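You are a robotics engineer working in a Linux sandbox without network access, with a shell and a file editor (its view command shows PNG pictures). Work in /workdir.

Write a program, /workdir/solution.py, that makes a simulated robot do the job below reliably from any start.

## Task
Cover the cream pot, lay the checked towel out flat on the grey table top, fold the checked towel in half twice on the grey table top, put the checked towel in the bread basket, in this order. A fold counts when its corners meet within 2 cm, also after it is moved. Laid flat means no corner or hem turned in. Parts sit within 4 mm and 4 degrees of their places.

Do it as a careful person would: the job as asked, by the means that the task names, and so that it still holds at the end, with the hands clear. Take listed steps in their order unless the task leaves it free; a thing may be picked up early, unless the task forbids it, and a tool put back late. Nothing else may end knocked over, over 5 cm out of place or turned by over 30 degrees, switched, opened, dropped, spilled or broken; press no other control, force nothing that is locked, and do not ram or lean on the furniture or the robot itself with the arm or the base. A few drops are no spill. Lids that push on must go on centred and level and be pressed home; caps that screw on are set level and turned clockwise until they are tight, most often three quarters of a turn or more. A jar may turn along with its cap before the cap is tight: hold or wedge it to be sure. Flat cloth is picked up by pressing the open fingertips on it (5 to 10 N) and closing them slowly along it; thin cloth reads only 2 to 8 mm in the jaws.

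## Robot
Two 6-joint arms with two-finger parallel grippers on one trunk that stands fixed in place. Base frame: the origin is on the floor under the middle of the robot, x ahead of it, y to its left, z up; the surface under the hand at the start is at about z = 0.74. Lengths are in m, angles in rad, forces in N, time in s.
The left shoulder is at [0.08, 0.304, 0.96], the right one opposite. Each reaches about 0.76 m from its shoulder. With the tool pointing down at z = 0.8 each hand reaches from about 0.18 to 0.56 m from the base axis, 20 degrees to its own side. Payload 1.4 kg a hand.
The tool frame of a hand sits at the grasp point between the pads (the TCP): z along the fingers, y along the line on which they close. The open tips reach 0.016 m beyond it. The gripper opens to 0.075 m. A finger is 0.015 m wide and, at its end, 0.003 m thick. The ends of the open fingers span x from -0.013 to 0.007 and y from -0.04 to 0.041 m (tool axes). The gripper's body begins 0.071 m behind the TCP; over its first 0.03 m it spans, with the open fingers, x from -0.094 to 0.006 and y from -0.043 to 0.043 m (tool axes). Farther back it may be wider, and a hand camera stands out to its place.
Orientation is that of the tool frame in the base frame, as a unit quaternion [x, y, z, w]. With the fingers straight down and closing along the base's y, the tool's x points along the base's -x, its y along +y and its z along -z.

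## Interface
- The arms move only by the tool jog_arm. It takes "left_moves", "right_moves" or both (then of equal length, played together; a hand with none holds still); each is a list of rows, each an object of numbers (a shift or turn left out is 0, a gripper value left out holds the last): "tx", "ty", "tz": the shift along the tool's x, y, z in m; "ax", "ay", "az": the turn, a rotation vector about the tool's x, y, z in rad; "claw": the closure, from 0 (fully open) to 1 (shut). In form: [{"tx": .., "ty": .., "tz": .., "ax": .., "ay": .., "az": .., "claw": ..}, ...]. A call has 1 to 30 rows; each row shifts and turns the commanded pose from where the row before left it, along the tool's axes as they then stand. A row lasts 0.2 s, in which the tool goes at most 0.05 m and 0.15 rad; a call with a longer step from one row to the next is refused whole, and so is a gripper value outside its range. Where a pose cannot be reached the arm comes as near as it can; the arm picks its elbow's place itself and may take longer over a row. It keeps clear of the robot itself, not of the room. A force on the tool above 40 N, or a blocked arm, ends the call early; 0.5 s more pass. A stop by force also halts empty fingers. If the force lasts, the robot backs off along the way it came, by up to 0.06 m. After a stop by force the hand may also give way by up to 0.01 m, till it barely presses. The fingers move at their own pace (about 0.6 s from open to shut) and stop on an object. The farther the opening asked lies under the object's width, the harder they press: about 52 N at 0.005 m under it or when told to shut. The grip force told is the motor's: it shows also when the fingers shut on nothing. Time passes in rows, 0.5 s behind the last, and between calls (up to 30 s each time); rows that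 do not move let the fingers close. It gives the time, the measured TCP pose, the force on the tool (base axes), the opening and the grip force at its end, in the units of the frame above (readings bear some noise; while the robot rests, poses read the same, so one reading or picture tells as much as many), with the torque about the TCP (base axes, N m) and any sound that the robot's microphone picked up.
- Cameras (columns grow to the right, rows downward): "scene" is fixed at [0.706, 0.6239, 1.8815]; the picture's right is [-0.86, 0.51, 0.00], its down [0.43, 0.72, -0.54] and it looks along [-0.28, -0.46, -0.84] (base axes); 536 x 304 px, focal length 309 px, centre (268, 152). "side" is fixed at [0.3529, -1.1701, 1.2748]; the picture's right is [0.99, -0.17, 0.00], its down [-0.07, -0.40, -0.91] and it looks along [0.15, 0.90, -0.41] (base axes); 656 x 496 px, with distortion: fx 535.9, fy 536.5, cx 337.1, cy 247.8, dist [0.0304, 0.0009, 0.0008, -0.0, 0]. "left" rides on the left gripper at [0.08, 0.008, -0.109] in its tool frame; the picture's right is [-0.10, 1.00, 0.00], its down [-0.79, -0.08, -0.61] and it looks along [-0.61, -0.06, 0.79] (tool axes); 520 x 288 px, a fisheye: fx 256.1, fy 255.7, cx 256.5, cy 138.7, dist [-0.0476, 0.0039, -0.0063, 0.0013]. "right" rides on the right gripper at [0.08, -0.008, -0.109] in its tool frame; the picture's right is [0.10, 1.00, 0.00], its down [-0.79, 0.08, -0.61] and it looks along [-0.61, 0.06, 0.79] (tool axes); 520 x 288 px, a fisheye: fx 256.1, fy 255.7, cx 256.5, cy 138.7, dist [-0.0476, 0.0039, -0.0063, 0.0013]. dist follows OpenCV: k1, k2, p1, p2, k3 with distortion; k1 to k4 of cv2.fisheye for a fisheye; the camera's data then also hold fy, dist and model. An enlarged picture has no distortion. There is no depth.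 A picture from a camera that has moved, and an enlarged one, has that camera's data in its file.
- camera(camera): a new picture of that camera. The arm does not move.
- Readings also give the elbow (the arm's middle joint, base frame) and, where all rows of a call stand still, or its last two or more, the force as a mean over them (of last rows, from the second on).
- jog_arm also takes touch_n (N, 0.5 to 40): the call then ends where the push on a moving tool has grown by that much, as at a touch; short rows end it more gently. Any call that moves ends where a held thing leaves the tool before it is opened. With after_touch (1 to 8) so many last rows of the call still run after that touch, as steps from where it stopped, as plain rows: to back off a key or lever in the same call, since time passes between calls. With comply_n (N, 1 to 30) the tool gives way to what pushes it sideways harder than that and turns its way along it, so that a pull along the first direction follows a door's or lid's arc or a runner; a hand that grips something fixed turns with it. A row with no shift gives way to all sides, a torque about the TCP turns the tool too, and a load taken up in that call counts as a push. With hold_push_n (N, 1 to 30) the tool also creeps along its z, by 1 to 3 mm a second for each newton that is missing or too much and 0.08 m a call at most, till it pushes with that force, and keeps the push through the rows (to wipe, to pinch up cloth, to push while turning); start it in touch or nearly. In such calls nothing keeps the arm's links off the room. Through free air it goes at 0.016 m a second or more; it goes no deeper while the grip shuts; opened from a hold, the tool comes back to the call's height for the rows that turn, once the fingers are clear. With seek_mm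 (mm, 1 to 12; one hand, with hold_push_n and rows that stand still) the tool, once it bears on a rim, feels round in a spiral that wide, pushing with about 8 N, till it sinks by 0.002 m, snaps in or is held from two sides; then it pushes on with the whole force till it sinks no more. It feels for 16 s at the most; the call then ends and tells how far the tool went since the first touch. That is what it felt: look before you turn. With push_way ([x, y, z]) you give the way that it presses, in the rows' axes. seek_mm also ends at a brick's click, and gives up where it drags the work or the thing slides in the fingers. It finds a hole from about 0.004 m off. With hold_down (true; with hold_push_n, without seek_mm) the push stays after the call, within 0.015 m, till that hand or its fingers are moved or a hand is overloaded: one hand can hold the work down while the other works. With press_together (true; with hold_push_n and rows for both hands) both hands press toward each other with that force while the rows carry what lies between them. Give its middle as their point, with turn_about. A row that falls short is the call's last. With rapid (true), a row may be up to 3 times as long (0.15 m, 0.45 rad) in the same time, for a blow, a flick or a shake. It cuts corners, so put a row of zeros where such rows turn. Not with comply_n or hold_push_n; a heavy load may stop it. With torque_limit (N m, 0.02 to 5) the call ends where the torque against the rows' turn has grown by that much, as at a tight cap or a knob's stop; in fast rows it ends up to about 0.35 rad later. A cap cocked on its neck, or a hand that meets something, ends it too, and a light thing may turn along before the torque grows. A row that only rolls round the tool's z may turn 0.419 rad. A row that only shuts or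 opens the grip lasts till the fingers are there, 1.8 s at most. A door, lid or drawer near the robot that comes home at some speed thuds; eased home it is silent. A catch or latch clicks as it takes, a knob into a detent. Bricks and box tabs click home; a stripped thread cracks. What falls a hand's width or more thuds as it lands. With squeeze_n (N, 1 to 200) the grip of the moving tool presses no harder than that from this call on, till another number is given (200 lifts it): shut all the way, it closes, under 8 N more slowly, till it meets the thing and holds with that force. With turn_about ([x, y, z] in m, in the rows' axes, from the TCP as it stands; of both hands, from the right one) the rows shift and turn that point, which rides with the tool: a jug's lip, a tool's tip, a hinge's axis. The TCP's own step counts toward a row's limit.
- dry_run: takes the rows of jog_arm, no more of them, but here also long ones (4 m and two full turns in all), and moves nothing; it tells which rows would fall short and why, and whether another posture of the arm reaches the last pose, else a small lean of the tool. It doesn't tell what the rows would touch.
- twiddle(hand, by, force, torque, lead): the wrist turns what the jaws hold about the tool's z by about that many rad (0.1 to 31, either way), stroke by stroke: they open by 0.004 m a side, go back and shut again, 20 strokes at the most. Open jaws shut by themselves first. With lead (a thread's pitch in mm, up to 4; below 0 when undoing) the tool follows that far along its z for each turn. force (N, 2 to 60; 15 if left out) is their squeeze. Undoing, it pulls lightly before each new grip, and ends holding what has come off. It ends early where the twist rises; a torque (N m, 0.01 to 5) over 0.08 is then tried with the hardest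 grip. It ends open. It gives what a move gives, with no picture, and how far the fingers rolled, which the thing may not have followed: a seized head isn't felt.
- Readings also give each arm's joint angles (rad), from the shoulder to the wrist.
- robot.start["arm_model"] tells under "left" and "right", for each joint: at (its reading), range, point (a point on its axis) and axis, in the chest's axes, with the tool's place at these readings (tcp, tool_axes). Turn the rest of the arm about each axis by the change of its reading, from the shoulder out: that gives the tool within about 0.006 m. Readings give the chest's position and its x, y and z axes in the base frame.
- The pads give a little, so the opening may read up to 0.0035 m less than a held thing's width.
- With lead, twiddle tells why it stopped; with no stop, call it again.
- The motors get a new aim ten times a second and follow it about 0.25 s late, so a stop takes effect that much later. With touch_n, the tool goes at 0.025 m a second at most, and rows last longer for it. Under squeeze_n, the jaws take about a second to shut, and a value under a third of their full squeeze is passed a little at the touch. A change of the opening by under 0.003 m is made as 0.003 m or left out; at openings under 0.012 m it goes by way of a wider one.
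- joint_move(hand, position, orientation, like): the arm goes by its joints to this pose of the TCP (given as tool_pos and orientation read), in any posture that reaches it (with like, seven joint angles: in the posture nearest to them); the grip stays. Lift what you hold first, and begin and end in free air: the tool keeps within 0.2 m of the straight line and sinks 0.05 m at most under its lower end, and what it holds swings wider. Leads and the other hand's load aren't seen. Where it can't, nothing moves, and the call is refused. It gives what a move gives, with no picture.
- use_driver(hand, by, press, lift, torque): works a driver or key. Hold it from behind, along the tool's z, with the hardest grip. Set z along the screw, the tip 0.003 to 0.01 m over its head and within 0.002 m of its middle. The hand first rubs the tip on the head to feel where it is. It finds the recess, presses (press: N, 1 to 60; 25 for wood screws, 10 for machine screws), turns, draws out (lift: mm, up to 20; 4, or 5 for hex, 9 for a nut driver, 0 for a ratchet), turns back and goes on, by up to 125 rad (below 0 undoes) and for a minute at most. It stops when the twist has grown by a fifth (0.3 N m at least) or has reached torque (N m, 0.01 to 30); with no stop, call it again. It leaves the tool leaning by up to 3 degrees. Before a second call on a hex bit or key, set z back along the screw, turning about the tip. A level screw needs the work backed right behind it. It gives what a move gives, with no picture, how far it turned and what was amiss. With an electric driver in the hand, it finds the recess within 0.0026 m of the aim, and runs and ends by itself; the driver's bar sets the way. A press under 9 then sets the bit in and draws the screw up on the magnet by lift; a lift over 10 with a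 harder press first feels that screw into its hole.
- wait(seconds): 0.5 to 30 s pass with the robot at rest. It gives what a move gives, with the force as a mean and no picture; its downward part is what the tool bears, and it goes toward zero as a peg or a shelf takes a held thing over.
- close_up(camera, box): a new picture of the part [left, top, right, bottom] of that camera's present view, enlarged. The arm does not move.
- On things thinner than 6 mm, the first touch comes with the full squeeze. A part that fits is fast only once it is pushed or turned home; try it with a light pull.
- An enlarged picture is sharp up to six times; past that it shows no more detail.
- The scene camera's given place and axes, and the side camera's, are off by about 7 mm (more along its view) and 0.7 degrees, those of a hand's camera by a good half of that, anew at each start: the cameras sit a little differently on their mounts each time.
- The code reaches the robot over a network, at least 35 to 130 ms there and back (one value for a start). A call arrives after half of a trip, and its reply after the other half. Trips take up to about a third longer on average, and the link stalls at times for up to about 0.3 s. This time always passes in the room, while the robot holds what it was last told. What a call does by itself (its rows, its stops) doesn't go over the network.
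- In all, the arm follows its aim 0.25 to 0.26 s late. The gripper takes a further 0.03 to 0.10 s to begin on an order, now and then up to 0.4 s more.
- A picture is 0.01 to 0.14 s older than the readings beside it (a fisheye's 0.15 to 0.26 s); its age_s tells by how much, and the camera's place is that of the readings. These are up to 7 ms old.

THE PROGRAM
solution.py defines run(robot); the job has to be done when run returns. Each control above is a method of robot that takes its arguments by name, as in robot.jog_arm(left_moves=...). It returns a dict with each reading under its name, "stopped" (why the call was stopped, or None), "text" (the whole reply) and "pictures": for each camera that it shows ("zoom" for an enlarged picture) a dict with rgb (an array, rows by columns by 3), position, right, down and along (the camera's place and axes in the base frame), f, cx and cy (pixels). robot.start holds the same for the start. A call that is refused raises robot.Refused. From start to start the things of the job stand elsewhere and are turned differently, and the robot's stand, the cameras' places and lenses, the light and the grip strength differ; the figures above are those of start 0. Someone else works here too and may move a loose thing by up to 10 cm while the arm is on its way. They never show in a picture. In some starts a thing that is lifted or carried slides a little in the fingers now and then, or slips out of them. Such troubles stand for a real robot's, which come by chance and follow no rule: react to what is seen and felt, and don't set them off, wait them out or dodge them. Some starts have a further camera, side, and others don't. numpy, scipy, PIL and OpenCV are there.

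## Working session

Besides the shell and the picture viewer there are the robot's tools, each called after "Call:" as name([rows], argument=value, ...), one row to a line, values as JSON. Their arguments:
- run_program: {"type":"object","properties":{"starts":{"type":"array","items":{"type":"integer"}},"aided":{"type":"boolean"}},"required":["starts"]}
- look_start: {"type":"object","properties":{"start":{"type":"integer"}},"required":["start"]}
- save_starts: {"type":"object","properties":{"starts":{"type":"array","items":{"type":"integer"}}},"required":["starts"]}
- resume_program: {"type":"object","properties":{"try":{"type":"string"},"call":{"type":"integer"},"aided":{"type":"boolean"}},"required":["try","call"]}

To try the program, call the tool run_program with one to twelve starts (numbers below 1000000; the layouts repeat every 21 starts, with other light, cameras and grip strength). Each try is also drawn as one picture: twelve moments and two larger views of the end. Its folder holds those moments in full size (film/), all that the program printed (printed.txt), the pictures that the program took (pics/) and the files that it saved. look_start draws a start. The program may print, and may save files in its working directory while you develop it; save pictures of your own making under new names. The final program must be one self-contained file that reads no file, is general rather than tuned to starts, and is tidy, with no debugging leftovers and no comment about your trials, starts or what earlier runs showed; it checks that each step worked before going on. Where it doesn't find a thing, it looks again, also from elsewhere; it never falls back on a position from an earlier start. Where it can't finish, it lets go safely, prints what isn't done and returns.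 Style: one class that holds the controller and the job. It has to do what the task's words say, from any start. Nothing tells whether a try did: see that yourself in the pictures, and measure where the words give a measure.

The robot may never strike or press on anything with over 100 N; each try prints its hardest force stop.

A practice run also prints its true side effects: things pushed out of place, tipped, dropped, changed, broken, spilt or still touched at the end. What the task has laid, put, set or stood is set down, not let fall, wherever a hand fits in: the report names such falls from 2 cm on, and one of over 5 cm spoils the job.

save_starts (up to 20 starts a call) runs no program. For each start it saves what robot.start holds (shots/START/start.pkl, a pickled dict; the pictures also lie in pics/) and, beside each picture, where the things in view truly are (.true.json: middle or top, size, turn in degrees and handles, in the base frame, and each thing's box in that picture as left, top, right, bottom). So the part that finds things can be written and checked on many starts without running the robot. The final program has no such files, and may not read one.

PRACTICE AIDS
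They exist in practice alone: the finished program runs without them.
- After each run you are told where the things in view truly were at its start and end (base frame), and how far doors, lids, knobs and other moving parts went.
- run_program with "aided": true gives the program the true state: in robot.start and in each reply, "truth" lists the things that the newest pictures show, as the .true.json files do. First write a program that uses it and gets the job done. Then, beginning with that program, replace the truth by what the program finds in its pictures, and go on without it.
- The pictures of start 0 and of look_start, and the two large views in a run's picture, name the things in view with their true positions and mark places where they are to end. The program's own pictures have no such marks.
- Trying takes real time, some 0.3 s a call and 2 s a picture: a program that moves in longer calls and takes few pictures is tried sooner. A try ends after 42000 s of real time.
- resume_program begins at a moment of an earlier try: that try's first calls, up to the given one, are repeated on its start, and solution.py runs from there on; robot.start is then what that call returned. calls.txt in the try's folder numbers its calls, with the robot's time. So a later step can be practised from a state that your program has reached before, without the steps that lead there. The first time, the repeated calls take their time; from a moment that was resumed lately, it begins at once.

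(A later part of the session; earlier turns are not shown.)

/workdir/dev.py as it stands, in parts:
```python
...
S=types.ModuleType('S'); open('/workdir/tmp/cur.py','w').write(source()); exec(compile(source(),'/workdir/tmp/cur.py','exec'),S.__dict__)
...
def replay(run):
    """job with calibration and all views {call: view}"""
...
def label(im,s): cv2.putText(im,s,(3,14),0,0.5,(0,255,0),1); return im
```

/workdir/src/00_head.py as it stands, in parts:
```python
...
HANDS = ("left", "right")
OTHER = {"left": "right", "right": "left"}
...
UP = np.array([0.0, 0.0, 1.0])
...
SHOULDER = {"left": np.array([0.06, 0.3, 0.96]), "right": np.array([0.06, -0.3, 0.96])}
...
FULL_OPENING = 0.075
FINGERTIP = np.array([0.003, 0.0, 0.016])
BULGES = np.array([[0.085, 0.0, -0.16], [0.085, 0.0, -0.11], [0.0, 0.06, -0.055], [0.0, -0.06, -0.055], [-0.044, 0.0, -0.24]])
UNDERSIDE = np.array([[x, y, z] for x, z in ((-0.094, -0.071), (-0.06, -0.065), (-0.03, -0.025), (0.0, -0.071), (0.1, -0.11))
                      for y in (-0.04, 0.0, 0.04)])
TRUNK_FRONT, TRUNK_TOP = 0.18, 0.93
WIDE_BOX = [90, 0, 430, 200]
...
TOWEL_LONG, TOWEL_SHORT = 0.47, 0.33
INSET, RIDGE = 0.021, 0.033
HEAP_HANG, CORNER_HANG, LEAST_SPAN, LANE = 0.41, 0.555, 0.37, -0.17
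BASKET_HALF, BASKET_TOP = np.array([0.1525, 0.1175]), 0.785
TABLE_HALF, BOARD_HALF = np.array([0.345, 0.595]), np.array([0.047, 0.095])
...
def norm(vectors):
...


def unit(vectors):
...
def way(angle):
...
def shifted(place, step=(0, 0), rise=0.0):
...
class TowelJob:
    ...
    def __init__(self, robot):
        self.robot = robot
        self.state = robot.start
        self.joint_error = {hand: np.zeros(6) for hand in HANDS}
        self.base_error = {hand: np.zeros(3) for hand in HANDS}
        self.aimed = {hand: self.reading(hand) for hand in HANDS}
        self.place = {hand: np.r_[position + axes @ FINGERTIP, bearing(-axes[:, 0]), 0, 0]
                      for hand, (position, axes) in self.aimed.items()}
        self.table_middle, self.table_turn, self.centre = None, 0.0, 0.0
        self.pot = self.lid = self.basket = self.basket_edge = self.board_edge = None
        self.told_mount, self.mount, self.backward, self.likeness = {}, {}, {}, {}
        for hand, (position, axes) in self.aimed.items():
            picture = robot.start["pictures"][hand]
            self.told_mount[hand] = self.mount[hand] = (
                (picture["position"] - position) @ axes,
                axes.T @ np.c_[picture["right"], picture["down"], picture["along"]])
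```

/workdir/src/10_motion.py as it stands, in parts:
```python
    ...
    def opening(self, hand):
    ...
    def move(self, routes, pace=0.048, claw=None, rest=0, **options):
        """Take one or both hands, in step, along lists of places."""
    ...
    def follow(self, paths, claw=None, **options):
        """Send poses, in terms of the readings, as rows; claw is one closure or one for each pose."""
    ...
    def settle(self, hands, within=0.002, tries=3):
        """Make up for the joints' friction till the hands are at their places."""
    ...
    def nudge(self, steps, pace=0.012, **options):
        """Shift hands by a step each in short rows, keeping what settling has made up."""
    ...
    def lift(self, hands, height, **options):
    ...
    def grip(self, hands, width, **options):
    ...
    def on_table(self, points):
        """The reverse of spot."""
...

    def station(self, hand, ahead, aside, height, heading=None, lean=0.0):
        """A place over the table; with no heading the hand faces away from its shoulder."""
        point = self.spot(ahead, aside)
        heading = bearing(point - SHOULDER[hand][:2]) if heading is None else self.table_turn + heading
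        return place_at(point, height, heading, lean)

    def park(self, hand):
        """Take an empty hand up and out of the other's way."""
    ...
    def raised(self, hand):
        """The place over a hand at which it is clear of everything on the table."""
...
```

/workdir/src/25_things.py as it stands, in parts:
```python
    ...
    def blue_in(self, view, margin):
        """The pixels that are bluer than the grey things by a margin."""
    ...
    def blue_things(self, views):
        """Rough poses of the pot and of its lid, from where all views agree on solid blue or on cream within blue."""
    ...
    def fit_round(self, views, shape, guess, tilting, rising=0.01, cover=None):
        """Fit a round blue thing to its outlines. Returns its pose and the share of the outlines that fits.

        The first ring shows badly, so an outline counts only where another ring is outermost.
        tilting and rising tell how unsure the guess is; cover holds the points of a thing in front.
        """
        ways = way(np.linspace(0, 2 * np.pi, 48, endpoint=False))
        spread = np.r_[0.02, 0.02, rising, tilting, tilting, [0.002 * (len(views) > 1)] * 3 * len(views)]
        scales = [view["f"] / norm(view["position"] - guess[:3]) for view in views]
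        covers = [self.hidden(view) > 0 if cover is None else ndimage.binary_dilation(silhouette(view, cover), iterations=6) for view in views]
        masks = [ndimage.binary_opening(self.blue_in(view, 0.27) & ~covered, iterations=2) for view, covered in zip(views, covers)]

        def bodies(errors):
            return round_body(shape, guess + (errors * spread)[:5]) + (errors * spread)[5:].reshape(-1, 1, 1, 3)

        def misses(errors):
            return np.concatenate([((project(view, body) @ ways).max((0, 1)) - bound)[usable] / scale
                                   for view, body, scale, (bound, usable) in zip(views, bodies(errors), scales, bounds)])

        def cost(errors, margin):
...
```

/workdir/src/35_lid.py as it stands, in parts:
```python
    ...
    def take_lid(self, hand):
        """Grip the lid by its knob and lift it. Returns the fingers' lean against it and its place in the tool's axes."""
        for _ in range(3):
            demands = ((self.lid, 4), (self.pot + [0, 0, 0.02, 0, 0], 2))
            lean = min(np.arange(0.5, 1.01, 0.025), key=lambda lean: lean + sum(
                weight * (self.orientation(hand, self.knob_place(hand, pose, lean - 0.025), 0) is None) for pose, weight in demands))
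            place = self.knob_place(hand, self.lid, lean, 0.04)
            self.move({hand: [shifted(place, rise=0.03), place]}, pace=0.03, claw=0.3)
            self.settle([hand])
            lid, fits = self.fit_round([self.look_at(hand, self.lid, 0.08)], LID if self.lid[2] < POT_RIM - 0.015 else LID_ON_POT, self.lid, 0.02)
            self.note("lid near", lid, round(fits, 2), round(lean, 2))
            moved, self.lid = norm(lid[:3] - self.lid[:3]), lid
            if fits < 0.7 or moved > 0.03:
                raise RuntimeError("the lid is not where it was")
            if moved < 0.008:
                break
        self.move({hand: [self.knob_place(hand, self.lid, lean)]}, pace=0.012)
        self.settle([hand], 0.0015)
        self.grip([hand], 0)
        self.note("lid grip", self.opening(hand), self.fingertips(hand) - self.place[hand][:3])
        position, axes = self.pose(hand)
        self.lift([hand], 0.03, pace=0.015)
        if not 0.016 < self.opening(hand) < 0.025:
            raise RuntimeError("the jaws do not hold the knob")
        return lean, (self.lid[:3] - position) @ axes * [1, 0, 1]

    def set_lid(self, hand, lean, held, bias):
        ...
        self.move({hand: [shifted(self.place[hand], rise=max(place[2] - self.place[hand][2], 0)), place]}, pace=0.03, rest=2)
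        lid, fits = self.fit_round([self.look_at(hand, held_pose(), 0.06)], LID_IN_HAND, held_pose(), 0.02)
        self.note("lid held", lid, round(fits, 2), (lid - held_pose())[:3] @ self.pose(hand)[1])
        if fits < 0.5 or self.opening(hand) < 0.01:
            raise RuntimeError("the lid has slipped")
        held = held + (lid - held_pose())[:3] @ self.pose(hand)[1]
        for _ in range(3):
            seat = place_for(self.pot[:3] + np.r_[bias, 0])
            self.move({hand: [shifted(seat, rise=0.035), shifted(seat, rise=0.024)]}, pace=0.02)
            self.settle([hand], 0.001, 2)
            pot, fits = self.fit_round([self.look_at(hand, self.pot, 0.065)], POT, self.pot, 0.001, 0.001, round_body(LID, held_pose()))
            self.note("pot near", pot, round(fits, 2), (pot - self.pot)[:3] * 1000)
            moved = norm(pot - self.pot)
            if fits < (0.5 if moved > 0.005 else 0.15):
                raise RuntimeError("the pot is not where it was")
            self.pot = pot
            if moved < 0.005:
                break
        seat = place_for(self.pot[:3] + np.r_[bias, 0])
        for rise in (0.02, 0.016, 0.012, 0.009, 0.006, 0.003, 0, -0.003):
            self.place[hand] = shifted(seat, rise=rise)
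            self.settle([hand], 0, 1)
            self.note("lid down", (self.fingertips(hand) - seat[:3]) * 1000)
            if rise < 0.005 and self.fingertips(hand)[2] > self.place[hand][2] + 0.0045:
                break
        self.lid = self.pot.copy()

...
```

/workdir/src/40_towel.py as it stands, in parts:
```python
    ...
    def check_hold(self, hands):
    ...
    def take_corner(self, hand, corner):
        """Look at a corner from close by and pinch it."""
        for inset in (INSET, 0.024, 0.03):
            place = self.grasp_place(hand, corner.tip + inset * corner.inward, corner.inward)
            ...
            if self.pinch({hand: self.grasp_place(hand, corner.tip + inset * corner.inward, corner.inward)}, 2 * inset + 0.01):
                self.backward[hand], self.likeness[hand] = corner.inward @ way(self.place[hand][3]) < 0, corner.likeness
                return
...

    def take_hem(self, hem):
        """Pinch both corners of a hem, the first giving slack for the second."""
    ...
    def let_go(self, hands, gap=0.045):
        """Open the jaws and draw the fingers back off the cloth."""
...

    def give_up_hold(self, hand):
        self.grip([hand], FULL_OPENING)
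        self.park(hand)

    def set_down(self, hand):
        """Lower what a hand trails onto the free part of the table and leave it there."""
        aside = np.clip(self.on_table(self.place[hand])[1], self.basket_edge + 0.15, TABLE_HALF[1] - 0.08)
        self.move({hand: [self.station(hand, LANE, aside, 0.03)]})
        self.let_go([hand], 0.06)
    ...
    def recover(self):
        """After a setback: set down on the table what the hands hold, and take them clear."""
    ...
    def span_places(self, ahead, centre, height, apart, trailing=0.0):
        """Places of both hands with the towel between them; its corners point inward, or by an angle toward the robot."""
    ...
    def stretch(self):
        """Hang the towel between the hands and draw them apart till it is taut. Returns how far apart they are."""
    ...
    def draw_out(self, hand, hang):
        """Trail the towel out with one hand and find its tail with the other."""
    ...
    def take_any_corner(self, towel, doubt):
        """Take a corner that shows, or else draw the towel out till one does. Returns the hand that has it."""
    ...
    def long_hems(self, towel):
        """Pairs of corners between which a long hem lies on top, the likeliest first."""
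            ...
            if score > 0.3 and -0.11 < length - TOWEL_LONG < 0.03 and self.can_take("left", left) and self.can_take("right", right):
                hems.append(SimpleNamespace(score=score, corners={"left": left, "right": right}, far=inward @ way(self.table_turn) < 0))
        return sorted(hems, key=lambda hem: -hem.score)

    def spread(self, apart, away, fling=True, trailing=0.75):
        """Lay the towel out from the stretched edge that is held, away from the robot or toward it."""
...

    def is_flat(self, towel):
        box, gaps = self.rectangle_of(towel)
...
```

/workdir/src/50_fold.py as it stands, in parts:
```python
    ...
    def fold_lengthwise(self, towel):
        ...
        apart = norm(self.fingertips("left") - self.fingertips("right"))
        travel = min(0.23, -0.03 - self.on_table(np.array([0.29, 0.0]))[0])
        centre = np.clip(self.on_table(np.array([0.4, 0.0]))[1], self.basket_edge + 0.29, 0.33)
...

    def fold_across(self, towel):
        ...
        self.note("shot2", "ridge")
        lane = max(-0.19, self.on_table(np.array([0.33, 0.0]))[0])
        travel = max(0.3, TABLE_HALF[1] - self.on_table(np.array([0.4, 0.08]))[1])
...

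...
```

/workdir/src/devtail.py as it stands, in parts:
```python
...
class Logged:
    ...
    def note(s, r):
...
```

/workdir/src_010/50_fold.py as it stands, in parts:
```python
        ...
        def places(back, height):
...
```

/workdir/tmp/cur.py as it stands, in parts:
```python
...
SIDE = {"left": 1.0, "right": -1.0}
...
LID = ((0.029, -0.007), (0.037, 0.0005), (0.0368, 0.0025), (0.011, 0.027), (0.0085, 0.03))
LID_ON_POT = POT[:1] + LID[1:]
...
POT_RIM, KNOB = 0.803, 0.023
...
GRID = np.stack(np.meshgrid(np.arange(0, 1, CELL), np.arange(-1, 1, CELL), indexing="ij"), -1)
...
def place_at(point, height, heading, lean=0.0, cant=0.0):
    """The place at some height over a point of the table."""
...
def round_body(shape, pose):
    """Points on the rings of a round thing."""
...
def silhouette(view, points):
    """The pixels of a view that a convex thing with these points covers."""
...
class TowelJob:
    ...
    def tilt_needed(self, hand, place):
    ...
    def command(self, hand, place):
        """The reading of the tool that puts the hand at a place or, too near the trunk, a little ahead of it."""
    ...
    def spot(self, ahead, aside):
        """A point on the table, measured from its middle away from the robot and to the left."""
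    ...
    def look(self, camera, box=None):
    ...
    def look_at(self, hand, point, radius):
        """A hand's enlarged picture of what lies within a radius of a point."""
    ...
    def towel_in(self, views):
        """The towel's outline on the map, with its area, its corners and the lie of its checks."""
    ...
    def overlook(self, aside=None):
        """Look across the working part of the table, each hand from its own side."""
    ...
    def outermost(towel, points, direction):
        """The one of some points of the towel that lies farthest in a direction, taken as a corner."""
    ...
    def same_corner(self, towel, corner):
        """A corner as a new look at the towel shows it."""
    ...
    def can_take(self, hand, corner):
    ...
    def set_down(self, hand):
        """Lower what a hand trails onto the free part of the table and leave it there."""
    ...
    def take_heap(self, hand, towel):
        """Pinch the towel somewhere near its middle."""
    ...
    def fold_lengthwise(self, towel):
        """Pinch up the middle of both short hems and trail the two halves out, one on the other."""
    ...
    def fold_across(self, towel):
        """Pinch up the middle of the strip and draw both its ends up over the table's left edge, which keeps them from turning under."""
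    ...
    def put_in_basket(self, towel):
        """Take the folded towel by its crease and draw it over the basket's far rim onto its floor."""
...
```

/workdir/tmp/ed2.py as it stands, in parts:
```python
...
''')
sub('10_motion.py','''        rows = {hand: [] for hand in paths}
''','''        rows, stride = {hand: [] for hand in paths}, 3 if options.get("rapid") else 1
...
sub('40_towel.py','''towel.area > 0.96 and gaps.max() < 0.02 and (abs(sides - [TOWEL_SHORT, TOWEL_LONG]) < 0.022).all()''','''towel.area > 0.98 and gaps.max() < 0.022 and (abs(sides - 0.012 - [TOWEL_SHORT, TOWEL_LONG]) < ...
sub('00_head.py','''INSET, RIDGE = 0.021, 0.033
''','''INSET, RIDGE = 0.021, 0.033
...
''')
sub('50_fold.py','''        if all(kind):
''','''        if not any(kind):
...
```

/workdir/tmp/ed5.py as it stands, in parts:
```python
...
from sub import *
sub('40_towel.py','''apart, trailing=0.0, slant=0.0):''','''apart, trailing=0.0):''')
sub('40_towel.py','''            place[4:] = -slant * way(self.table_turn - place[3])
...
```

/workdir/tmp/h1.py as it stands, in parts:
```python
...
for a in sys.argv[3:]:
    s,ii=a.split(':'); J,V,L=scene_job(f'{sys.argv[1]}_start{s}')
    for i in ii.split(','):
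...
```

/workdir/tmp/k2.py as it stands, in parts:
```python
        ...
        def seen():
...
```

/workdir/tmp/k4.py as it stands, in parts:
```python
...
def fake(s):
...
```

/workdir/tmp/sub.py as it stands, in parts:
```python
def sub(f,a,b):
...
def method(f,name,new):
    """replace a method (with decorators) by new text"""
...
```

```bash
cd /workdir && cp -r src src_023 && cat > tmp/ed1.py <<'E'
import sys; sys.path.insert(0,'tmp')
from sub import *
sub('00_head.py','''BULGES = np.array([[0.085, 0.0, -0.16], [0.085, 0.0, -0.11], [0.0, 0.06, -0.055], [0.0, -0.06, -0.055], [-0.044, 0.0, -0.24]])''',
'''BULGES = np.array([[0.085, 0.0, -0.16], [0.085, 0.0, -0.11], [0.0, 0.06, -0.055], [0.0, -0.06, -0.055], [-0.044, 0.0, -0.24],
                   [-0.094, 0.03, -0.071], [-0.094, -0.03, -0.071]])''')
sub('00_head.py','TRUNK_FRONT, TRUNK_TOP = 0.18, 0.93','TRUNK_FRONT, TRUNK_TOP = 0.19, 0.93')
sub('00_head.py','HEAP_HANG, CORNER_HANG, LEAST_SPAN, LANE = 0.41, 0.555, 0.37, -0.17','HEAP_HANG, CORNER_HANG, LANE = 0.41, 0.555, -0.17\nLEAST_SPAN, MOST_SPAN = 0.37, 0.49')
f='40_towel.py'
method(f,'pinch','''
    def pinch(self, places, width=FULL_OPENING, rise=0.05):
        """Press the open fingertips on the table at their places, shut them and lift. Tells whether they caught cloth."""
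        if any(place is None for place in places.values()):
            raise RuntimeError("the towel lies out of reach")
        closure = 1 - width / FULL_OPENING
        self.move({hand: [self.raised(hand), shifted(place, rise=0.11), shifted(place, rise=0.02)] for hand, place in places.items()}, claw=closure)
        self.settle(places, 0.0025, 2)
        # The soft arm slides outward as it presses, so it aims a little toward its shoulder.
        self.nudge({hand: np.r_[0.005 * unit(SHOULDER[hand][:2] - place[:2]), -0.03] for hand, place in places.items()})
        down = np.mean([-UP @ self.aimed[hand][1] for hand in places], 0)
        self.follow({hand: [self.aimed[hand]] * 3 for hand in places}, [closure, closure, 1], hold_push_n=7, push_way=unit(down).tolist())
        try:
            self.move({hand: [shifted(place, rise=rise)] for hand, place in places.items()}, pace=0.02)
        except RuntimeError:
            return False
        self.note("pinched", {hand: round(self.opening(hand), 4) for hand in places})
        return all(map(self.holds, places))
''')
sub(f,'self.backward[hand], self.likeness[hand] = corner.inward @ way(self.place[hand][3]) < 0, corner.likeness','self.backward[hand] = corner.inward @ way(self.place[hand][3]) < 0')
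sub('00_head.py','self.told_mount, self.mount, self.backward, self.likeness = {}, {}, {}, {}','self.told_mount, self.mount, self.backward = {}, {}, {}')
method(f,'give_up_hold','''
    def give_up_hold(self, hand):
        """Open the jaws and take the hand away, first from the trunk if it is near."""
        self.grip([hand], FULL_OPENING)
        if self.place[hand][0] < 0.24:
            self.nudge({hand: np.array([0.03, 0, 0.01])})
        self.park(hand)
''')
method(f,'lay','''
    def lay(self, apart, course, yaws=(0, 0), **options):
        """Carry the towel, hanging between both hands, through (ahead, height) pairs; yaws are for the hands low and high."""
        centre = min(self.centre, TABLE_HALF[1] - 0.035 - apart / 2)
        steps = [self.span_places(ahead, centre, height, apart - 0.01, np.interp(height, [0.04, 0.15], yaws)) for ahead, height in course]
        self.move({hand: [steps[0][hand]] for hand in HANDS}, pace=0.03, rest=4)
        self.check_hold(HANDS)
        self.note("hanging")
        self.move({hand: [step[hand] for step in steps[1:]] for hand in HANDS}, rest=1, **options)
        self.check_hold(HANDS)

    def trail_toward(self, apart):
        """Draw the hanging towel toward the robot, sinking so gently that its lower edge trails instead of turning under."""
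        hang = np.interp(apart, [0.44, 0.56], [0.27, 0.23])
        start, end = self.board_edge - 0.012, max(self.abreast(0.23), -0.31)
        self.lay(apart, [(start, hang + 0.05), (0.25 * start + 0.75 * end, hang - 0.06), (end, hang - 0.13), (end, 0.03)], pace=0.025)

    def spread(self, apart):
        """Swing the hanging towel toward the robot and, while it trails, lay it out up to the board."""
        end = self.board_edge - 0.036
        back = max(end - 0.255, self.abreast(0.225))
        self.lay(apart, [(back + 0.19, 0.365), (back + 0.125, 0.385), (back, 0.38), (back + 0.06, 0.31), (back + 0.06, 0.19), (back + 0.095, 0.1),
                         (end - 0.065, 0.06), (end - 0.04, 0.045), (end - 0.018, 0.036), (end, 0.03)], (0.75, self.yaw), pace=0.14, rapid=True)
''')
import re
s=open('src/'+f).read()
i=s.index('    def spread(self, apart, away'); j=s.index('    def is_flat'); s=s[:i]+s[j:]; open('src/'+f,'w').write(s)
method(f,'open_up','''
    def take_apex(self, apart):
        """Lay down the towel that hangs by its diagonal, and move the left hand on to the corner a long hem from the right hand."""
        self.trail_toward(apart)
        self.let_go(["left"])
        self.move({"left": [self.raised("left"), self.station("left", -0.25, self.on_table(self.place["right"])[1] + 0.4, 0.28, 0)]}, claw=0, rest=2)
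        towel = self.towel_in([self.look("left", WIDE_BOX)])
        self.note("shot", "apex")
        slant = way(self.table_turn + 0.35)
        beyond = towel.points[norm(towel.points - self.place["right"][:2]) > 0.3]
        if not len(beyond):
            raise RuntimeError("the towel's corner is not in view")
        self.take_corner("left", self.same_corner(towel, self.outermost(towel, beyond, slant)))

    def open_up(self, apart):
        """Change holds till a long hem is stretched between the hands. Returns how far apart they are."""
        hand = "right"
        for _ in range(5):
            if LEAST_SPAN < apart < MOST_SPAN:
                return apart
            if apart > LEAST_SPAN:
                self.take_apex(apart)
            else:
                self.give_up_hold(OTHER[hand])
                self.take_corner(OTHER[hand], self.draw_out(hand, CORNER_HANG))
                hand = OTHER[hand]
            apart = self.stretch()
        raise RuntimeError("the towel does not open")
''')
sub(f,'''    def open_up(self, apart):
        """Change holds till a long hem is stretched between the hands. Returns how far apart they are."""
        hand = "right"
''','''    def open_up(self, hand, apart=0.0):
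        """From a corner in a hand, change holds till a long hem is stretched between both. Returns how far apart they are."""
''')
s=open('src/'+f).read()
s=s.rstrip('\n')+'''

    def flatten(self):
        """Lay the towel toward the robot, which frees its far hem, and out again by that hem, till it lies flat."""
        trailed, setbacks = False, 0
        for _ in range(16):
            towel = self.overlook()
            self.note("laid")
            if self.is_flat(towel):
                return towel
            hems = self.long_hems(towel) if setbacks < 2 else []
            ready = [hem for hem in hems if trailed and hem.far and hem.clean]
            self.note("ROUND", round(towel.area, 2), [(round(hem.score, 2), hem.far, hem.clean) for hem in hems], [round(c.likeness, 2) for c in towel.corners])
            try:
                if hems:
                    self.take_hem((ready or hems)[0])
                    hand, span = "right", self.stretch()
                else:
                    hand, span = self.take_any_corner(towel, 0.4 * setbacks), 0.0
                apart = self.open_up(hand, span)
                trailed, setbacks = not ready or apart != span, 0
                self.note("LAY", round(apart, 3), "toward" if trailed else "away")
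                (self.trail_toward if trailed else self.spread)(apart)
                self.let_go(HANDS)
            except RuntimeError as setback:
                self.note("TROUBLE", setback)
                setbacks += 1
                self.recover()
        raise RuntimeError("the towel does not lie flat")
'''
open('src/'+f,'w').write(s)
sub(f,'''corners={"left": left, "right": right}, far=inward @ way(self.table_turn) < 0))''','''corners={"left": left, "right": right}, far=inward @ way(self.table_turn) < 0,
                                            clean=min(left.likeness, right.likeness) > 0.3 and length > TOWEL_LONG - 0.03))''')
sub('10_motion.py','''    def station(self''','''    def abreast(self, x):
        """How far ahead of the table's middle a point lies that is x ahead of the robot."""
        return self.on_table(np.array([x, 0.0]))[0]

    def station(self''')
sub('50_fold.py','-0.03 - self.on_table(np.array([0.29, 0.0]))[0]','-0.03 - self.abreast(0.29)')
sub('50_fold.py','self.on_table(np.array([0.33, 0.0]))[0]','self.abreast(0.33)')
E
python3 tmp/ed1.py && cat tmp/k4.py && grep -E "lid|pot|TRUE|inspected|blue" runs/016_start47/out.txt | head -24 | cut -c1-200; grep -E "lid|pot|TRUE|inspected|blue" runs/016_start55/out.txt | head -32 | cut -c1-200
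```

```text
"""kinematic walk-through of the stations with a fake robot"""
import sys,traceback; sys.path.insert(0,'.')
from dev import *
L=log('014_start2'); N=types.SimpleNamespace
def fake(s):
    J=job(L[0][2]); th=truth(s); T=th['grey table top']; B=th['basket']; J.table_middle=np.array(T['top'][:2]); J.table_turn=np.radians(T['yaw']+90)
    J.basket=np.r_[B['top'][:2],np.radians(B['yaw']+90)]; a=J.basket[2]-J.table_turn; J.basket_edge=J.on_table(J.basket)[1]+abs(np.sin(a))*0.15+np.cos(a)*0.1175; J.centre=np.clip(J.on_table(np.array([.4,0]))[1],0.26,0.345); J.board_edge=.003; J.pot=np.r_[J.spot(.05,.305),.803,0,0]; J.lid=J.pot.copy()
    J.jumps=[]
    def follow(paths,claw=None,**k):
        for h,p in paths.items():
            for a,b in zip([J.aimed[h]]+p[:-1],p):
                j=S.norm(S.turn_between(a[1],b[1])); 
                if j>0.45 and len(p)>2: J.jumps.append((traceback.extract_stack()[-3].name,h,round(j,2),b[0].round(2).tolist()))
            J.aimed[h]=p[-1]
        if k.get('rapid'): J.rap=[(np.diff([q[0] for q in p],axis=0)*1000).round().tolist() for p in paths.values()]
    J.follow=follow; J.settle=lambda *a,**k:None; J.holds=lambda h:True; J.note=lambda *a:None; J.look=lambda *a:None; J.fingertips=lambda h:J.place[h][:3].copy()
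    return J
if __name__=='__main__':
  for s in map(int,sys.argv[1:]) if sys.argv[1:] else (0,1,2,4,6,12,13,14,15):
    J=fake(s); C=lambda x,y,a:N(tip=J.spot(x,y),inward=S.way(a),likeness=1)
    def rectangle(x0,x1,y0,y1):
        T_=J.on_table(S.GRID); m=(T_[...,0]>x0)&(T_[...,0]<x1)&(T_[...,1]>y0)&(T_[...,1]<y1)
        return N(mask=m,points=S.GRID[m],weave=m*1j,corners=[C(x1,y1,-2.36),C(x1,y0,2.36),C(x0,y1,-.78),C(x0,y0,.78)])
    c=J.centre; flat=rectangle(-.338,-.008,c-.235,c+.235); bad=[]
    def t(name,seen,f):
        J.towel_in=lambda v:seen() if callable(seen) else seen; J.place={h:S.place_at([0.3,.3*S.SIDE[h]],.28,0) for h in S.HANDS}; J.aimed={h:J.command(h,J.place[h]) for h in S.HANDS}
        try: return f()
        except (RuntimeError,ValueError) as e:
            fr=[q.name for q in traceback.extract_tb(e.__traceback__)][2:]; bad.append(f'{name}/{"/".join(q for q in fr if q not in("move","<listcomp>","command"))}: {str(e)[4:].replace(" hand cannot reach","")}')
    heap=rectangle(-.24,-.06,.35,.53); t('look',flat,lambda:J.overlook()); t('look2',flat,lambda:J.overlook(c-.35))
    J.same_corner=lambda t,c:c
    for A in S.HANDS:
        def tail(l):
            y=J.on_table(J.place[A])[1]; return rectangle(-.19,-.15,*sorted((y,y-S.SIDE[A]*l)))
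        t('heap'+A,lambda:tail(.3),lambda:(J.take_corner(S.OTHER[A],(J.draw_out(A,S.HEAP_HANG),J.set_down(A))[0])))
        J.backward={h:0 for h in S.HANDS}
        t('rope'+A,lambda:tail(.44),lambda:(J.take_corner(S.OTHER[A],J.draw_out(A,S.CORNER_HANG)),J.stretch()))
    t('heap',heap,lambda:J.take_heap('left',heap))
    near=rectangle(max(-.338,.19-J.table_middle[0]),-.008,c-.235,c+.235)
    for far in (0,1): t(f'spread{far}',near,lambda:(J.take_hem(N(corners=dict(zip(S.HANDS,near.corners[2-2*far:])))),J.stretch(),J.spread(.445,far,False)))
    for bw in (0,1):
      for ap in (.38,.445,.53):
        for away,fl in ((1,1),(1,0),(0,0)):
          J.backward={h:bw for h in S.HANDS}; t(f'lay bw{bw} {ap} {away}{fl}',near,lambda:J.spread(ap,away,fl))
    cc=min(c,.56-.265)
    for sg in (1,-1):
        H=S.OTHER['left' if sg>0 else 'right']; A=S.OTHER[H]
        cs={A:C(-.04,cc+sg*.287,-sg*1.57-sg*.17),H:C(-.31,cc-sg*.097,sg*.17*-1+sg*.0)}
        if not all(J.can_take(h,cs[h]) for h in S.HANDS): bad.append(f'M hem {sg} {[J.can_take(h,cs[h]) for h in S.HANDS]}')
        else: t(f'M{sg}',near,lambda:(J.take_hem(N(corners=cs)),J.stretch()))
    print(s,J.table_middle,round(J.basket_edge,2),*bad,sep='\n    ',flush=True); print('    jumps',sorted(set(map(str,J.jumps)))[:8])
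  print(J.rap)
[25 20s 95r] blue [0.618 0.082] [0.606 0.198] [0.447 0.208 0.958]
[32 47s 163r] blue [0.638 0.084] [0.6   0.204] [1. 1. 1.]
[32 47s 163r] inspected [0.631 0.088 0.805 0.    0.   ] [0.603 0.206 0.758 0.02  0.004] 1.0 0.99
[32 47s 163r]   TRUE [0.635, 0.08, 0.775] [0.607, 0.198, 0.767] 0
[37 53s 174r] lid near [ 0.593  0.21   0.759  0.006 -0.004] 0.55 0.65
[37 53s 174r] TROUBLE lid the lid is not where it was
[45 63s 197r] blue [0.636 0.082] [0.598 0.208] [1. 1. 1.]
[45 63s 198r] inspected [0.63  0.088 0.805 0.    0.   ] [ 0.57   0.208  0.791 -0.286 -0.226] 1.0 0.0
[45 63s 198r]   TRUE [0.635, 0.08, 0.775] [0.607, 0.198, 0.767] 0
[52 72s 216r] blue [0.646 0.082] [0.614 0.206] [0.668 0.376 0.725]
[58 81s 236r] blue [0.636 0.082] [0.61  0.204] [1. 1. 1.]
[58 81s 237r] inspected [0.631 0.088 0.804 0.    0.   ] [0.603 0.206 0.758 0.021 0.   ] 1.0 0.99
[58 81s 237r]   TRUE [0.635, 0.08, 0.775] [0.607, 0.198, 0.767] 0
[63 87s 248r] lid near [ 0.587  0.211  0.761  0.009 -0.005] 0.51 0.65
[63 87s 248r] TROUBLE lid the lid is not where it was
[71 97s 270r] blue [0.636 0.08 ] [0.598 0.206] [1. 1. 1.]
[71 97s 271r] inspected [0.63  0.087 0.805 0.    0.   ] [ 0.568  0.206  0.794 -0.252 -0.182] 1.0 0.0
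[71 97s 271r]   TRUE [0.635, 0.08, 0.775] [0.607, 0.198, 0.767] 0
[78 106s 293r] blue [0.646 0.078] [0.616 0.206] [0.515 0.267 0.84 ]
[84 116s 314r] blue [0.632 0.084] [0.598 0.21 ] [1. 1. 1.]
[84 116s 315r] inspected [0.631 0.088 0.804 0.    0.   ] [0.602 0.206 0.758 0.023 0.003] 1.0 1.0
[84 116s 315r]   TRUE [0.635, 0.08, 0.775] [0.607, 0.198, 0.767] 0
[89 121s 328r] lid near [ 0.587  0.211  0.761  0.01  -0.007] 0.48 0.65
[89 121s 328r] TROUBLE lid the lid is not where it was
[25 19s 73r] blue [0.58 0.12] [0.582 0.266] [0.504 0.262 0.988]
[32 45s 144r] blue [0.586 0.128] [0.584 0.264] [1. 1. 1.]
[32 45s 147r] inspected [0.582 0.135 0.806 0.    0.   ] [0.576 0.265 0.759 0.019 0.002] 1.0 1.0
[32 45s 147r]   TRUE [0.585, 0.13, 0.775] [0.579, 0.261, 0.767] 0
[37 51s 158r] lid near [ 0.575  0.267  0.757  0.002 -0.027] 1.0 0.5
[42 57s 169r] lid grip 0.0203 [ 0.003 -0.     0.001]
[45 60s 179r] lid held [ 0.609  0.23   0.848 -0.002 -0.002] 1.0 [ 0.001  0.    -0.001]
[45 60s 179r]   TRUE [0.585, 0.13, 0.775] [0.613, 0.227, 0.858] 2
[49 64s 191r] pot near [0.583 0.132 0.806 0.    0.   ] 0.14 [ 1.168 -3.34   0.008]
[49 64s 191r] TROUBLE lid the pot is not where it was
[58 76s 219r] blue [0.592 0.126] [0.584 0.256] [1. 1. 1.]
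[58 76s 220r] inspected [0.582 0.134 0.806 0.    0.   ] [0.576 0.259 0.759 0.013 0.006] 1.0 0.99
[58 76s 220r]   TRUE [0.585, 0.13, 0.775] [0.579, 0.256, 0.767] 0
[63 82s 230r] lid near [ 0.575  0.262  0.757 -0.002 -0.021] 1.0 0.5
[66 85s 238r] lid grip 0.0207 [ 0.002 -0.    -0.   ]
[69 88s 247r] lid held [ 0.611  0.23   0.848 -0.005 -0.001] 1.0 [ 0.     0.    -0.001]
[69 88s 247r]   TRUE [0.585, 0.13, 0.775] [0.615, 0.227, 0.858] 1
[73 92s 258r] pot near [0.582 0.132 0.806 0.    0.   ] 0.5 [ 0.102 -1.737 -0.295]
[74 93s 261r] lid down [ 0.594  0.523 20.714]
[75 94s 263r] lid down [ 0.959 -0.215 19.377]
[76 95s 266r] lid down [ 1.879 -0.715 18.191]
[77 96s 268r] lid down [ 1.212 -1.502 15.381]
[78 97s 271r] lid down [-0.473 -0.315  4.351]
[79 98s 274r] lid down [-0.292 -0.376  2.045]
[80 99s 277r] lid down [0.483 0.055 0.606]
[81 100s 279r] lid down [ 1.113 -0.273 -1.257]
[89 109s 303r] inspected [0.582 0.132 0.806 0.    0.   ] [ 0.584  0.133  0.806 -0.017 -0.03 ] 1 1.0
[89 109s 303r]   TRUE [0.585, 0.13, 0.775] [0.587, 0.129, 0.814] 0
```

```bash
cd /workdir && OMP_NUM_THREADS=1 python3 tmp/z.py 016 4 47:32,37,45,63 55:37,45,49,73
```

```text
(no output)
```

View /workdir/tmp/m.png

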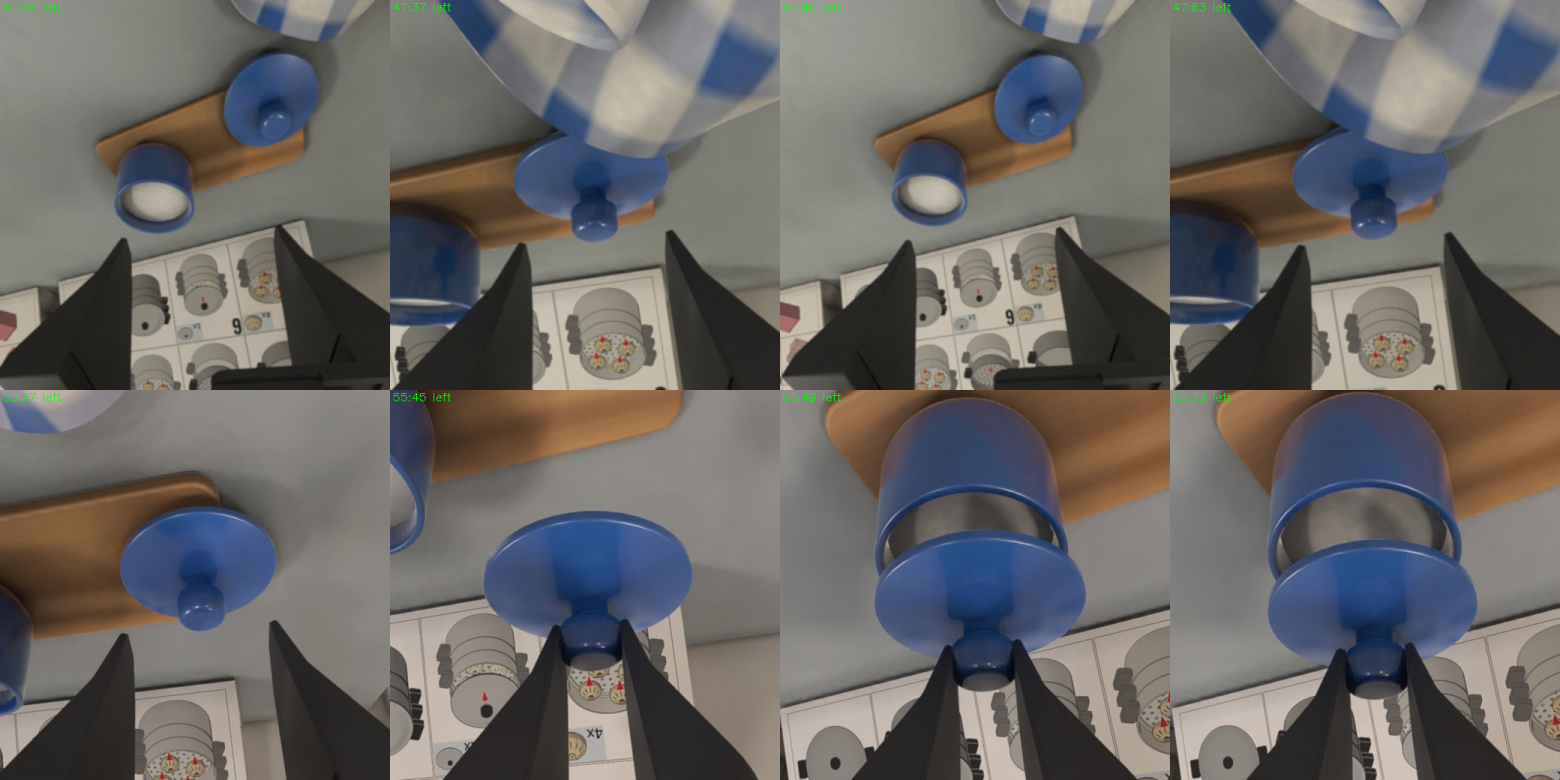

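```bash
cd /workdir && OMP_NUM_THREADS=1 python3 tmp/z.py 016 6 47:28,30,32,41,43,45
```

```text
(no output)
```

View /workdir/tmp/m.png

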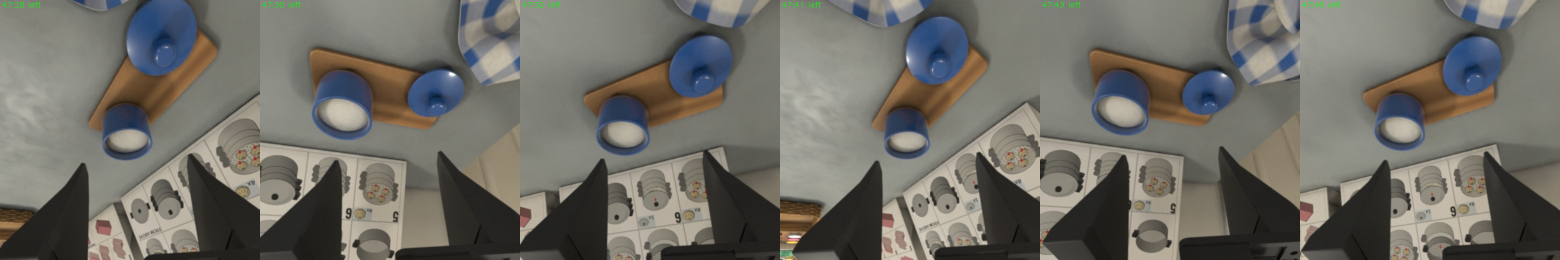

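```bash
cd /workdir && cat > tmp/ed2.py <<'E'
import sys; sys.path.insert(0,'tmp')
from sub import *
sub('25_things.py','''        masks = [ndimage.binary_opening(self.blue_in(view, 0.27) & ~covered, iterations=2) for view, covered in zip(views, covers)]
''','''        masks = []
        for view, covered in zip(views, covers):
            patches = ndimage.label(ndimage.binary_opening(self.blue_in(view, 0.27) & ~covered, iterations=2))[0]
            inside = patches[silhouette(view, round_body(shape, guess))]
            masks.append((patches > 0) & np.isin(patches, np.flatnonzero(np.bincount(inside) > 0.03 * len(inside))))
''')
sub('35_lid.py','''            lid, fits = self.fit_round([self.look_at(hand, self.lid, 0.08)], LID if self.lid[2] < POT_RIM - 0.015 else LID_ON_POT, self.lid, 0.02)
            self.note("lid near", lid, round(fits, 2), round(lean, 2))
''','''            view = self.look_at(hand, self.lid, 0.08)
            lid, fits = self.fit_round([view], LID if self.lid[2] < POT_RIM - 0.015 else LID_ON_POT, self.lid, 0.02)
            self.note("lid near", lid, round(fits, 2), round(lean, 2))
            # The towel may hide the rim from here; then it is enough that the knob shows where it was.
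            if fits < 0.7 and self.blue_in(view, 0.27)[silhouette(view, round_body(LID[-2:], self.lid))].mean() > 0.7:
                break
''')
sub('35_lid.py','''            moved, self.lid = norm(lid[:3] - self.lid[:3]), lid
            if fits < 0.7 or moved > 0.03:
                raise RuntimeError("the lid is not where it was")
''','''            moved = norm(lid[:3] - self.lid[:3])
            if fits < 0.7 or moved > 0.03:
                raise RuntimeError("the lid is not where it was")
            self.lid = lid
''')
sub('35_lid.py','shifted(seat, rise=0.035), shifted(seat, rise=0.024)','shifted(seat, rise=0.037), shifted(seat, rise=0.027)')
sub('35_lid.py','(0.5 if moved > 0.005 else 0.15)','(0.5 if moved > 0.005 else 0.1)')
sub('35_lid.py','for rise in (0.02, 0.016','for rise in (0.023, 0.02, 0.016')
E
python3 tmp/ed2.py; cat > tmp/t3.py <<'E'
import sys,re; sys.path.insert(0,'.')
from dev import *
for s in sys.argv[2:]:
    J,V,L=replay(f'{sys.argv[1]}_start{s}'); J.note=lambda *a:None
    for l in open(f'runs/{sys.argv[1]}_start{s}/out.txt'):
        m=re.match(r'\[(\d+) .*?\] inspected (.*)',l)
        if m:
            i=int(m[1]); views=[V[q] for q in sorted(V) if q<=i and V[q]['camera'] in S.HANDS][-3:]
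            pot,lid=J.blue_things(views)
            if lid[2]<S.POT_RIM: r=J.fit_round(views,S.POT,pot,.001),J.fit_round(views,S.LID,lid,.2)
            else: r=J.fit_round(views,S.LID_ON_POT,pot,.2)
            print(s,i,re.sub(r'array|np.float64|\s+',' ',str(r)),'\n    was',m[2])
E
OMP_NUM_THREADS=1 python3 tmp/t3.py 016 47 55 48 44 | cut -c1-220; grep -E "inspected|TRUE|down|near" runs/016_start48/out.txt | cut -c1-200
```

```text
47 32 (( ([0.6302, 0.0882, 0.8052, 0.0001, 0.0001]),  (1.0)), ( ([0.602 , 0.2056, 0.7586, 0.0211, 0.0064]),  (0.9776119402985075))) 
    was [0.631 0.088 0.805 0.    0.   ] [0.603 0.206 0.758 0.02  0.004] 1.0 0.99
47 45 (( ([0.6295, 0.0877, 0.8052, 0.0001, 0.0001]),  (1.0)), ( ([0.6016, 0.2051, 0.7585, 0.0236, 0.003 ]),  (0.9861111111111112))) 
    was [0.63  0.088 0.805 0.    0.   ] [ 0.57   0.208  0.791 -0.286 -0.226] 1.0 0.0
47 58 (( ([0.6304, 0.0883, 0.8045, 0.0001, 0.0001]),  (1.0)), ( ([0.602 , 0.2061, 0.758 , 0.023 , 0.0028]),  (0.9923664122137404))) 
    was [0.631 0.088 0.804 0.    0.   ] [0.603 0.206 0.758 0.021 0.   ] 1.0 0.99
47 71 (( ([0.6294, 0.0875, 0.805 , 0.0001, 0.0001]),  (1.0)), ( ([0.6014, 0.2049, 0.7583, 0.0167, 0.0039]),  (0.9652777777777778))) 
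    was [0.63  0.087 0.805 0.    0.   ] [ 0.568  0.206  0.794 -0.252 -0.182] 1.0 0.0
47 84 (( ([0.6301, 0.0885, 0.8045, 0.0001, 0.0001]),  (1.0)), ( ([0.6017, 0.2061, 0.7582, 0.0238, 0.0055]),  (0.9921259842519685))) 
    was [0.631 0.088 0.804 0.    0.   ] [0.602 0.206 0.758 0.023 0.003] 1.0 1.0
47 97 (( ([0.6294, 0.0874, 0.8051, 0.0001, 0.0001]),  (1.0)), ( ([0.6013, 0.2048, 0.7585, 0.0201, 0.0044]),  (0.9930555555555556))) 
    was [0.63  0.087 0.805 0.    0.   ] [ 0.567  0.207  0.796 -0.186 -0.199] 1.0 0.0
47 110 (( ([0.6302, 0.0883, 0.8044, 0.0001, 0.0001]),  (1.0)), ( ([0.6018, 0.2061, 0.758 , 0.021 , 0.0009]),  (0.9923664122137404))) 
    was [0.631 0.088 0.804 0.    0.   ] [0.602 0.206 0.758 0.019 0.002] 1.0 0.99
47 123 (( ([0.6296, 0.0875, 0.8047, 0.0001, 0.0001]),  (0.9871794871794872)), ( ([ 0.6016, 0.205 , 0.7582, 0.0203, -0.0022]),  (0.9930555555555556))) 
    was [0.63  0.087 0.805 0.    0.   ] [ 0.572  0.206  0.789 -0.245 -0.192] 1.0 0.0
55 32 (( ([0.5819, 0.135 , 0.8059, 0.0001, 0. ]),  (1.0)), ( ([0.5758, 0.2653, 0.7586, 0.0194, 0.0019]),  (1.0))) 
    was [0.582 0.135 0.806 0.    0.   ] [0.576 0.265 0.759 0.019 0.002] 1.0 1.0
55 58 (( ([0.5821, 0.1336, 0.8054, 0.0001, 0. ]),  (0.9452054794520548)), ( ([0.576 , 0.2594, 0.759 , 0.0141, 0.007 ]),  (0.9930555555555556))) 
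    was [0.582 0.134 0.806 0.    0.   ] [0.576 0.259 0.759 0.013 0.006] 1.0 0.99
55 89 ( ([ 0.5836, 0.1335, 0.806 , -0.017 , -0.029 ]),  (1.0)) 
    was [0.582 0.132 0.806 0.    0.   ] [ 0.584  0.133  0.806 -0.017 -0.03 ] 1 1.0
48 32 (( ([0.6279, 0.1873, 0.8071, 0.0001, 0.0001]),  (1.0)), ( ([ 0.6479, 0.3108, 0.7606, -0.0007, -0.0046]),  (1.0))) 
    was [0.628 0.187 0.807 0.    0.   ] [ 0.648  0.31   0.761  0.    -0.007] 1.0 1.0
48 63 ( ([ 0.6306, 0.1866, 0.8071, -0.0055, -0.0232]),  (1.0)) 
    was [0.628 0.185 0.806 0.    0.   ] [ 0.631  0.186  0.807 -0.006 -0.025] 1 1.0
44 32 (( ([0.679 , 0.1337, 0.801 , 0.0001, 0.0002]),  (1.0)), ( ([ 0.7259, 0.2911, 0.7506, -0.153 , 0.0603]),  (0.9696969696969697))) 
    was [0.679 0.134 0.801 0.    0.   ] [ 0.727  0.291  0.75  -0.156  0.061] 1.0 0.98
44 64 ( ([ 0.68 , 0.1346, 0.8022, -0.0005, -0.0269]),  (1.0)) 
    was [0.679 0.131 0.799 0.    0.   ] [ 0.68   0.135  0.802 -0.001 -0.027] 1 1.0
[32 48s 164r] inspected [0.628 0.187 0.807 0.    0.   ] [ 0.648  0.31   0.761  0.    -0.007] 1.0 1.0
[32 48s 164r]   TRUE [0.635, 0.18, 0.775] [0.656, 0.304, 0.767] 0
[35 52s 172r] lid near [ 0.646  0.313  0.757 -0.002 -0.016] 1.0 0.52
[43 61s 192r]   TRUE [0.635, 0.18, 0.775] [0.651, 0.279, 0.846] 1
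[47 65s 205r] pot near [0.628 0.185 0.806 0.    0.   ] 0.86 [-0.122 -1.574 -0.978]
[48 66s 207r] lid down [ 3.217 -0.779 25.629]
[49 67s 210r] lid down [-0.679  0.138 14.765]
[50 68s 213r] lid down [0.77  0.283 8.483]
[51 69s 216r] lid down [-1.962  0.421  3.561]
[52 70s 220r] lid down [-0.969 -0.06   3.356]
[53 71s 222r] lid down [-0.597  0.843  3.045]
[54 72s 225r] lid down [ 1.783 -0.443  0.122]
[55 73s 229r] lid down [ 1.643 -0.485 -0.159]
[63 83s 253r] inspected [0.628 0.185 0.806 0.    0.   ] [ 0.631  0.186  0.807 -0.006 -0.025] 1 1.0
[63 83s 253r]   TRUE [0.635, 0.18, 0.775] [0.637, 0.18, 0.814] 0
```

```bash
cd /workdir && cat > tmp/k6.py <<'E'
import sys,traceback; sys.path.insert(0,'.'); sys.path.insert(0,'tmp')
from k4 import *
for s in map(int,sys.argv[1:]) if sys.argv[1:] else (0,1,2,4,6,12,13,14,15):
    J=fake(s); J.yaw=.6; C=lambda x,y,a:N(tip=J.spot(x,y),inward=S.way(a),likeness=1)
    def rectangle(x0,x1,y0,y1):
        T_=J.on_table(S.GRID); m=(T_[...,0]>x0)&(T_[...,0]<x1)&(T_[...,1]>y0)&(T_[...,1]<y1)
        return N(mask=m,points=S.GRID[m],weave=m*1j,corners=[C(x1,y1,-2.36),C(x1,y0,2.36),C(x0,y1,-.78),C(x0,y0,.78)])
    c=J.centre; flat=rectangle(-.338,-.008,c-.235,c+.235); bad=[]
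    def t(name,seen,f):
        J.towel_in=lambda v:seen() if callable(seen) else seen; J.place={h:S.place_at([0.3,.3*S.SIDE[h]],.28,0) for h in S.HANDS}; J.aimed={h:J.command(h,J.place[h]) for h in S.HANDS}
        try: return f()
        except (RuntimeError,ValueError) as e:
            fr=[q.name for q in traceback.extract_tb(e.__traceback__)][2:]; bad.append(f'{name}/{"/".join(q for q in fr if q not in("move","<listcomp>","command"))}: {str(e)[4:].replace(" hand cannot reach","")}')
    heap=rectangle(-.24,-.06,.35,.53); t('look',flat,lambda:J.overlook())
    J.same_corner=lambda t,c:c
    for A in S.HANDS:
        def tail(l):
            y=J.on_table(J.place[A])[1]; return rectangle(-.19,-.15,*sorted((y,y-S.SIDE[A]*l)))
        t('heap'+A,lambda:tail(.3),lambda:(J.take_corner(S.OTHER[A],(J.draw_out(A,S.HEAP_HANG),J.set_down(A))[0])))
        J.backward={h:0 for h in S.HANDS}
        t('rope'+A,lambda:tail(.44),lambda:(J.take_corner(S.OTHER[A],J.draw_out(A,S.CORNER_HANG)),J.stretch()))
    t('heap',heap,lambda:J.take_heap('left',heap))
    info=[[J.can_take(h,k) for h,k in zip(S.HANDS*2,flat.corners)]]
    part=rectangle(-.3,-.11,c-.235,c+.235)
    t('far',part,lambda:(J.take_hem(N(corners=dict(zip(S.HANDS,part.corners)))),J.stretch(),J.spread(.445),J.let_go(S.HANDS)))
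    for bw in (0,1):
        J.backward={h:bw for h in S.HANDS}
        for J.yaw in (.6,-.15): t(f'spread bw{bw}',part,lambda:(J.stretch(),J.spread(.445),J.let_go(S.HANDS)))
        for ap in (.38,.445): t(f'toward bw{bw} {ap}',part,lambda:(J.stretch(),J.trail_toward(ap),J.let_go(S.HANDS)))
        J.outermost=lambda *a:C(-.11,min(c,.28)+.1,3.1)
        t(f'apex bw{bw}',part,lambda:(J.stretch(),J.take_apex(.57),J.stretch())); del J.outermost
    J.last=None; tr=J.trail
    def trail(cs,gap=.035): J.last=cs; tr(cs,gap)
    J.trail=trail
    cc=t('f1',flat,lambda:J.fold_lengthwise(flat)); x=J.on_table(J.last['left'][-1])[0]
    a=t('f2',flat,lambda:J.fold_across(rectangle(x-.03,x+.135,cc-.235,cc+.235))); x,y=J.on_table(J.last['left'][-1]); t('look',flat,lambda:J.overlook(a))
    nd=J.nudge
    def nudge(st,*a,**k): info.append(round(J.tilt_needed('right',J.place['right']),2)); nd(st,*a,**k)
    J.nudge=nudge
    t('b',flat,lambda:J.put_in_basket(rectangle(x-.083,x+.083,y-.03,y+.205)))
    print(s,J.table_middle,info,*bad,sep='\n    ',flush=True); print('    jumps',sorted(set(map(str,J.jumps)))[:8])
E
OMP_NUM_THREADS=1 python3 tmp/k6.py 2>&1 | cut -c1-420
```

```text
0
    [ 0.485 -0.025]
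    [[True, True, False, False], np.float64(1.1), np.float64(1.1)]
    jumps ["('overlook', 'left', np.float64(1.02), [0.32, 0.45, 1.04])"]
1
    [ 0.585 -0.225]
    [[True, True, True, True], np.float64(1.1), np.float64(1.1)]
    jumps []
2
    [ 0.635 -0.175]
    [[True, True, True, True], np.float64(1.1), np.float64(1.1)]
    jumps []
4
    [ 0.535 -0.375]
    [[True, True, True, True], np.float64(1.1), np.float64(1.1)]
    jumps []
6
    [ 0.585 -0.125]
    [[True, True, True, True], np.float64(1.1), np.float64(1.1)]
    jumps []
12
    [ 0.535 -0.075]
    [[True, True, True, True], np.float64(1.1), np.float64(1.1)]
    jumps []
13
    [ 0.535 -0.175]
    [[True, True, True, True], np.float64(1.1), np.float64(1.1)]
    jumps []
14
    [ 0.585 -0.025]
    [[True, True, True, True], np.float64(1.1), np.float64(1.1)]
    jumps []
15
    [ 0.485 -0.125]
    [[True, True, False, False], np.float64(1.1), np.float64(1.1)]
    jumps ["('lay', 'left', np.float64(0.48), [0.28, 0.35, 1.07])"]
```

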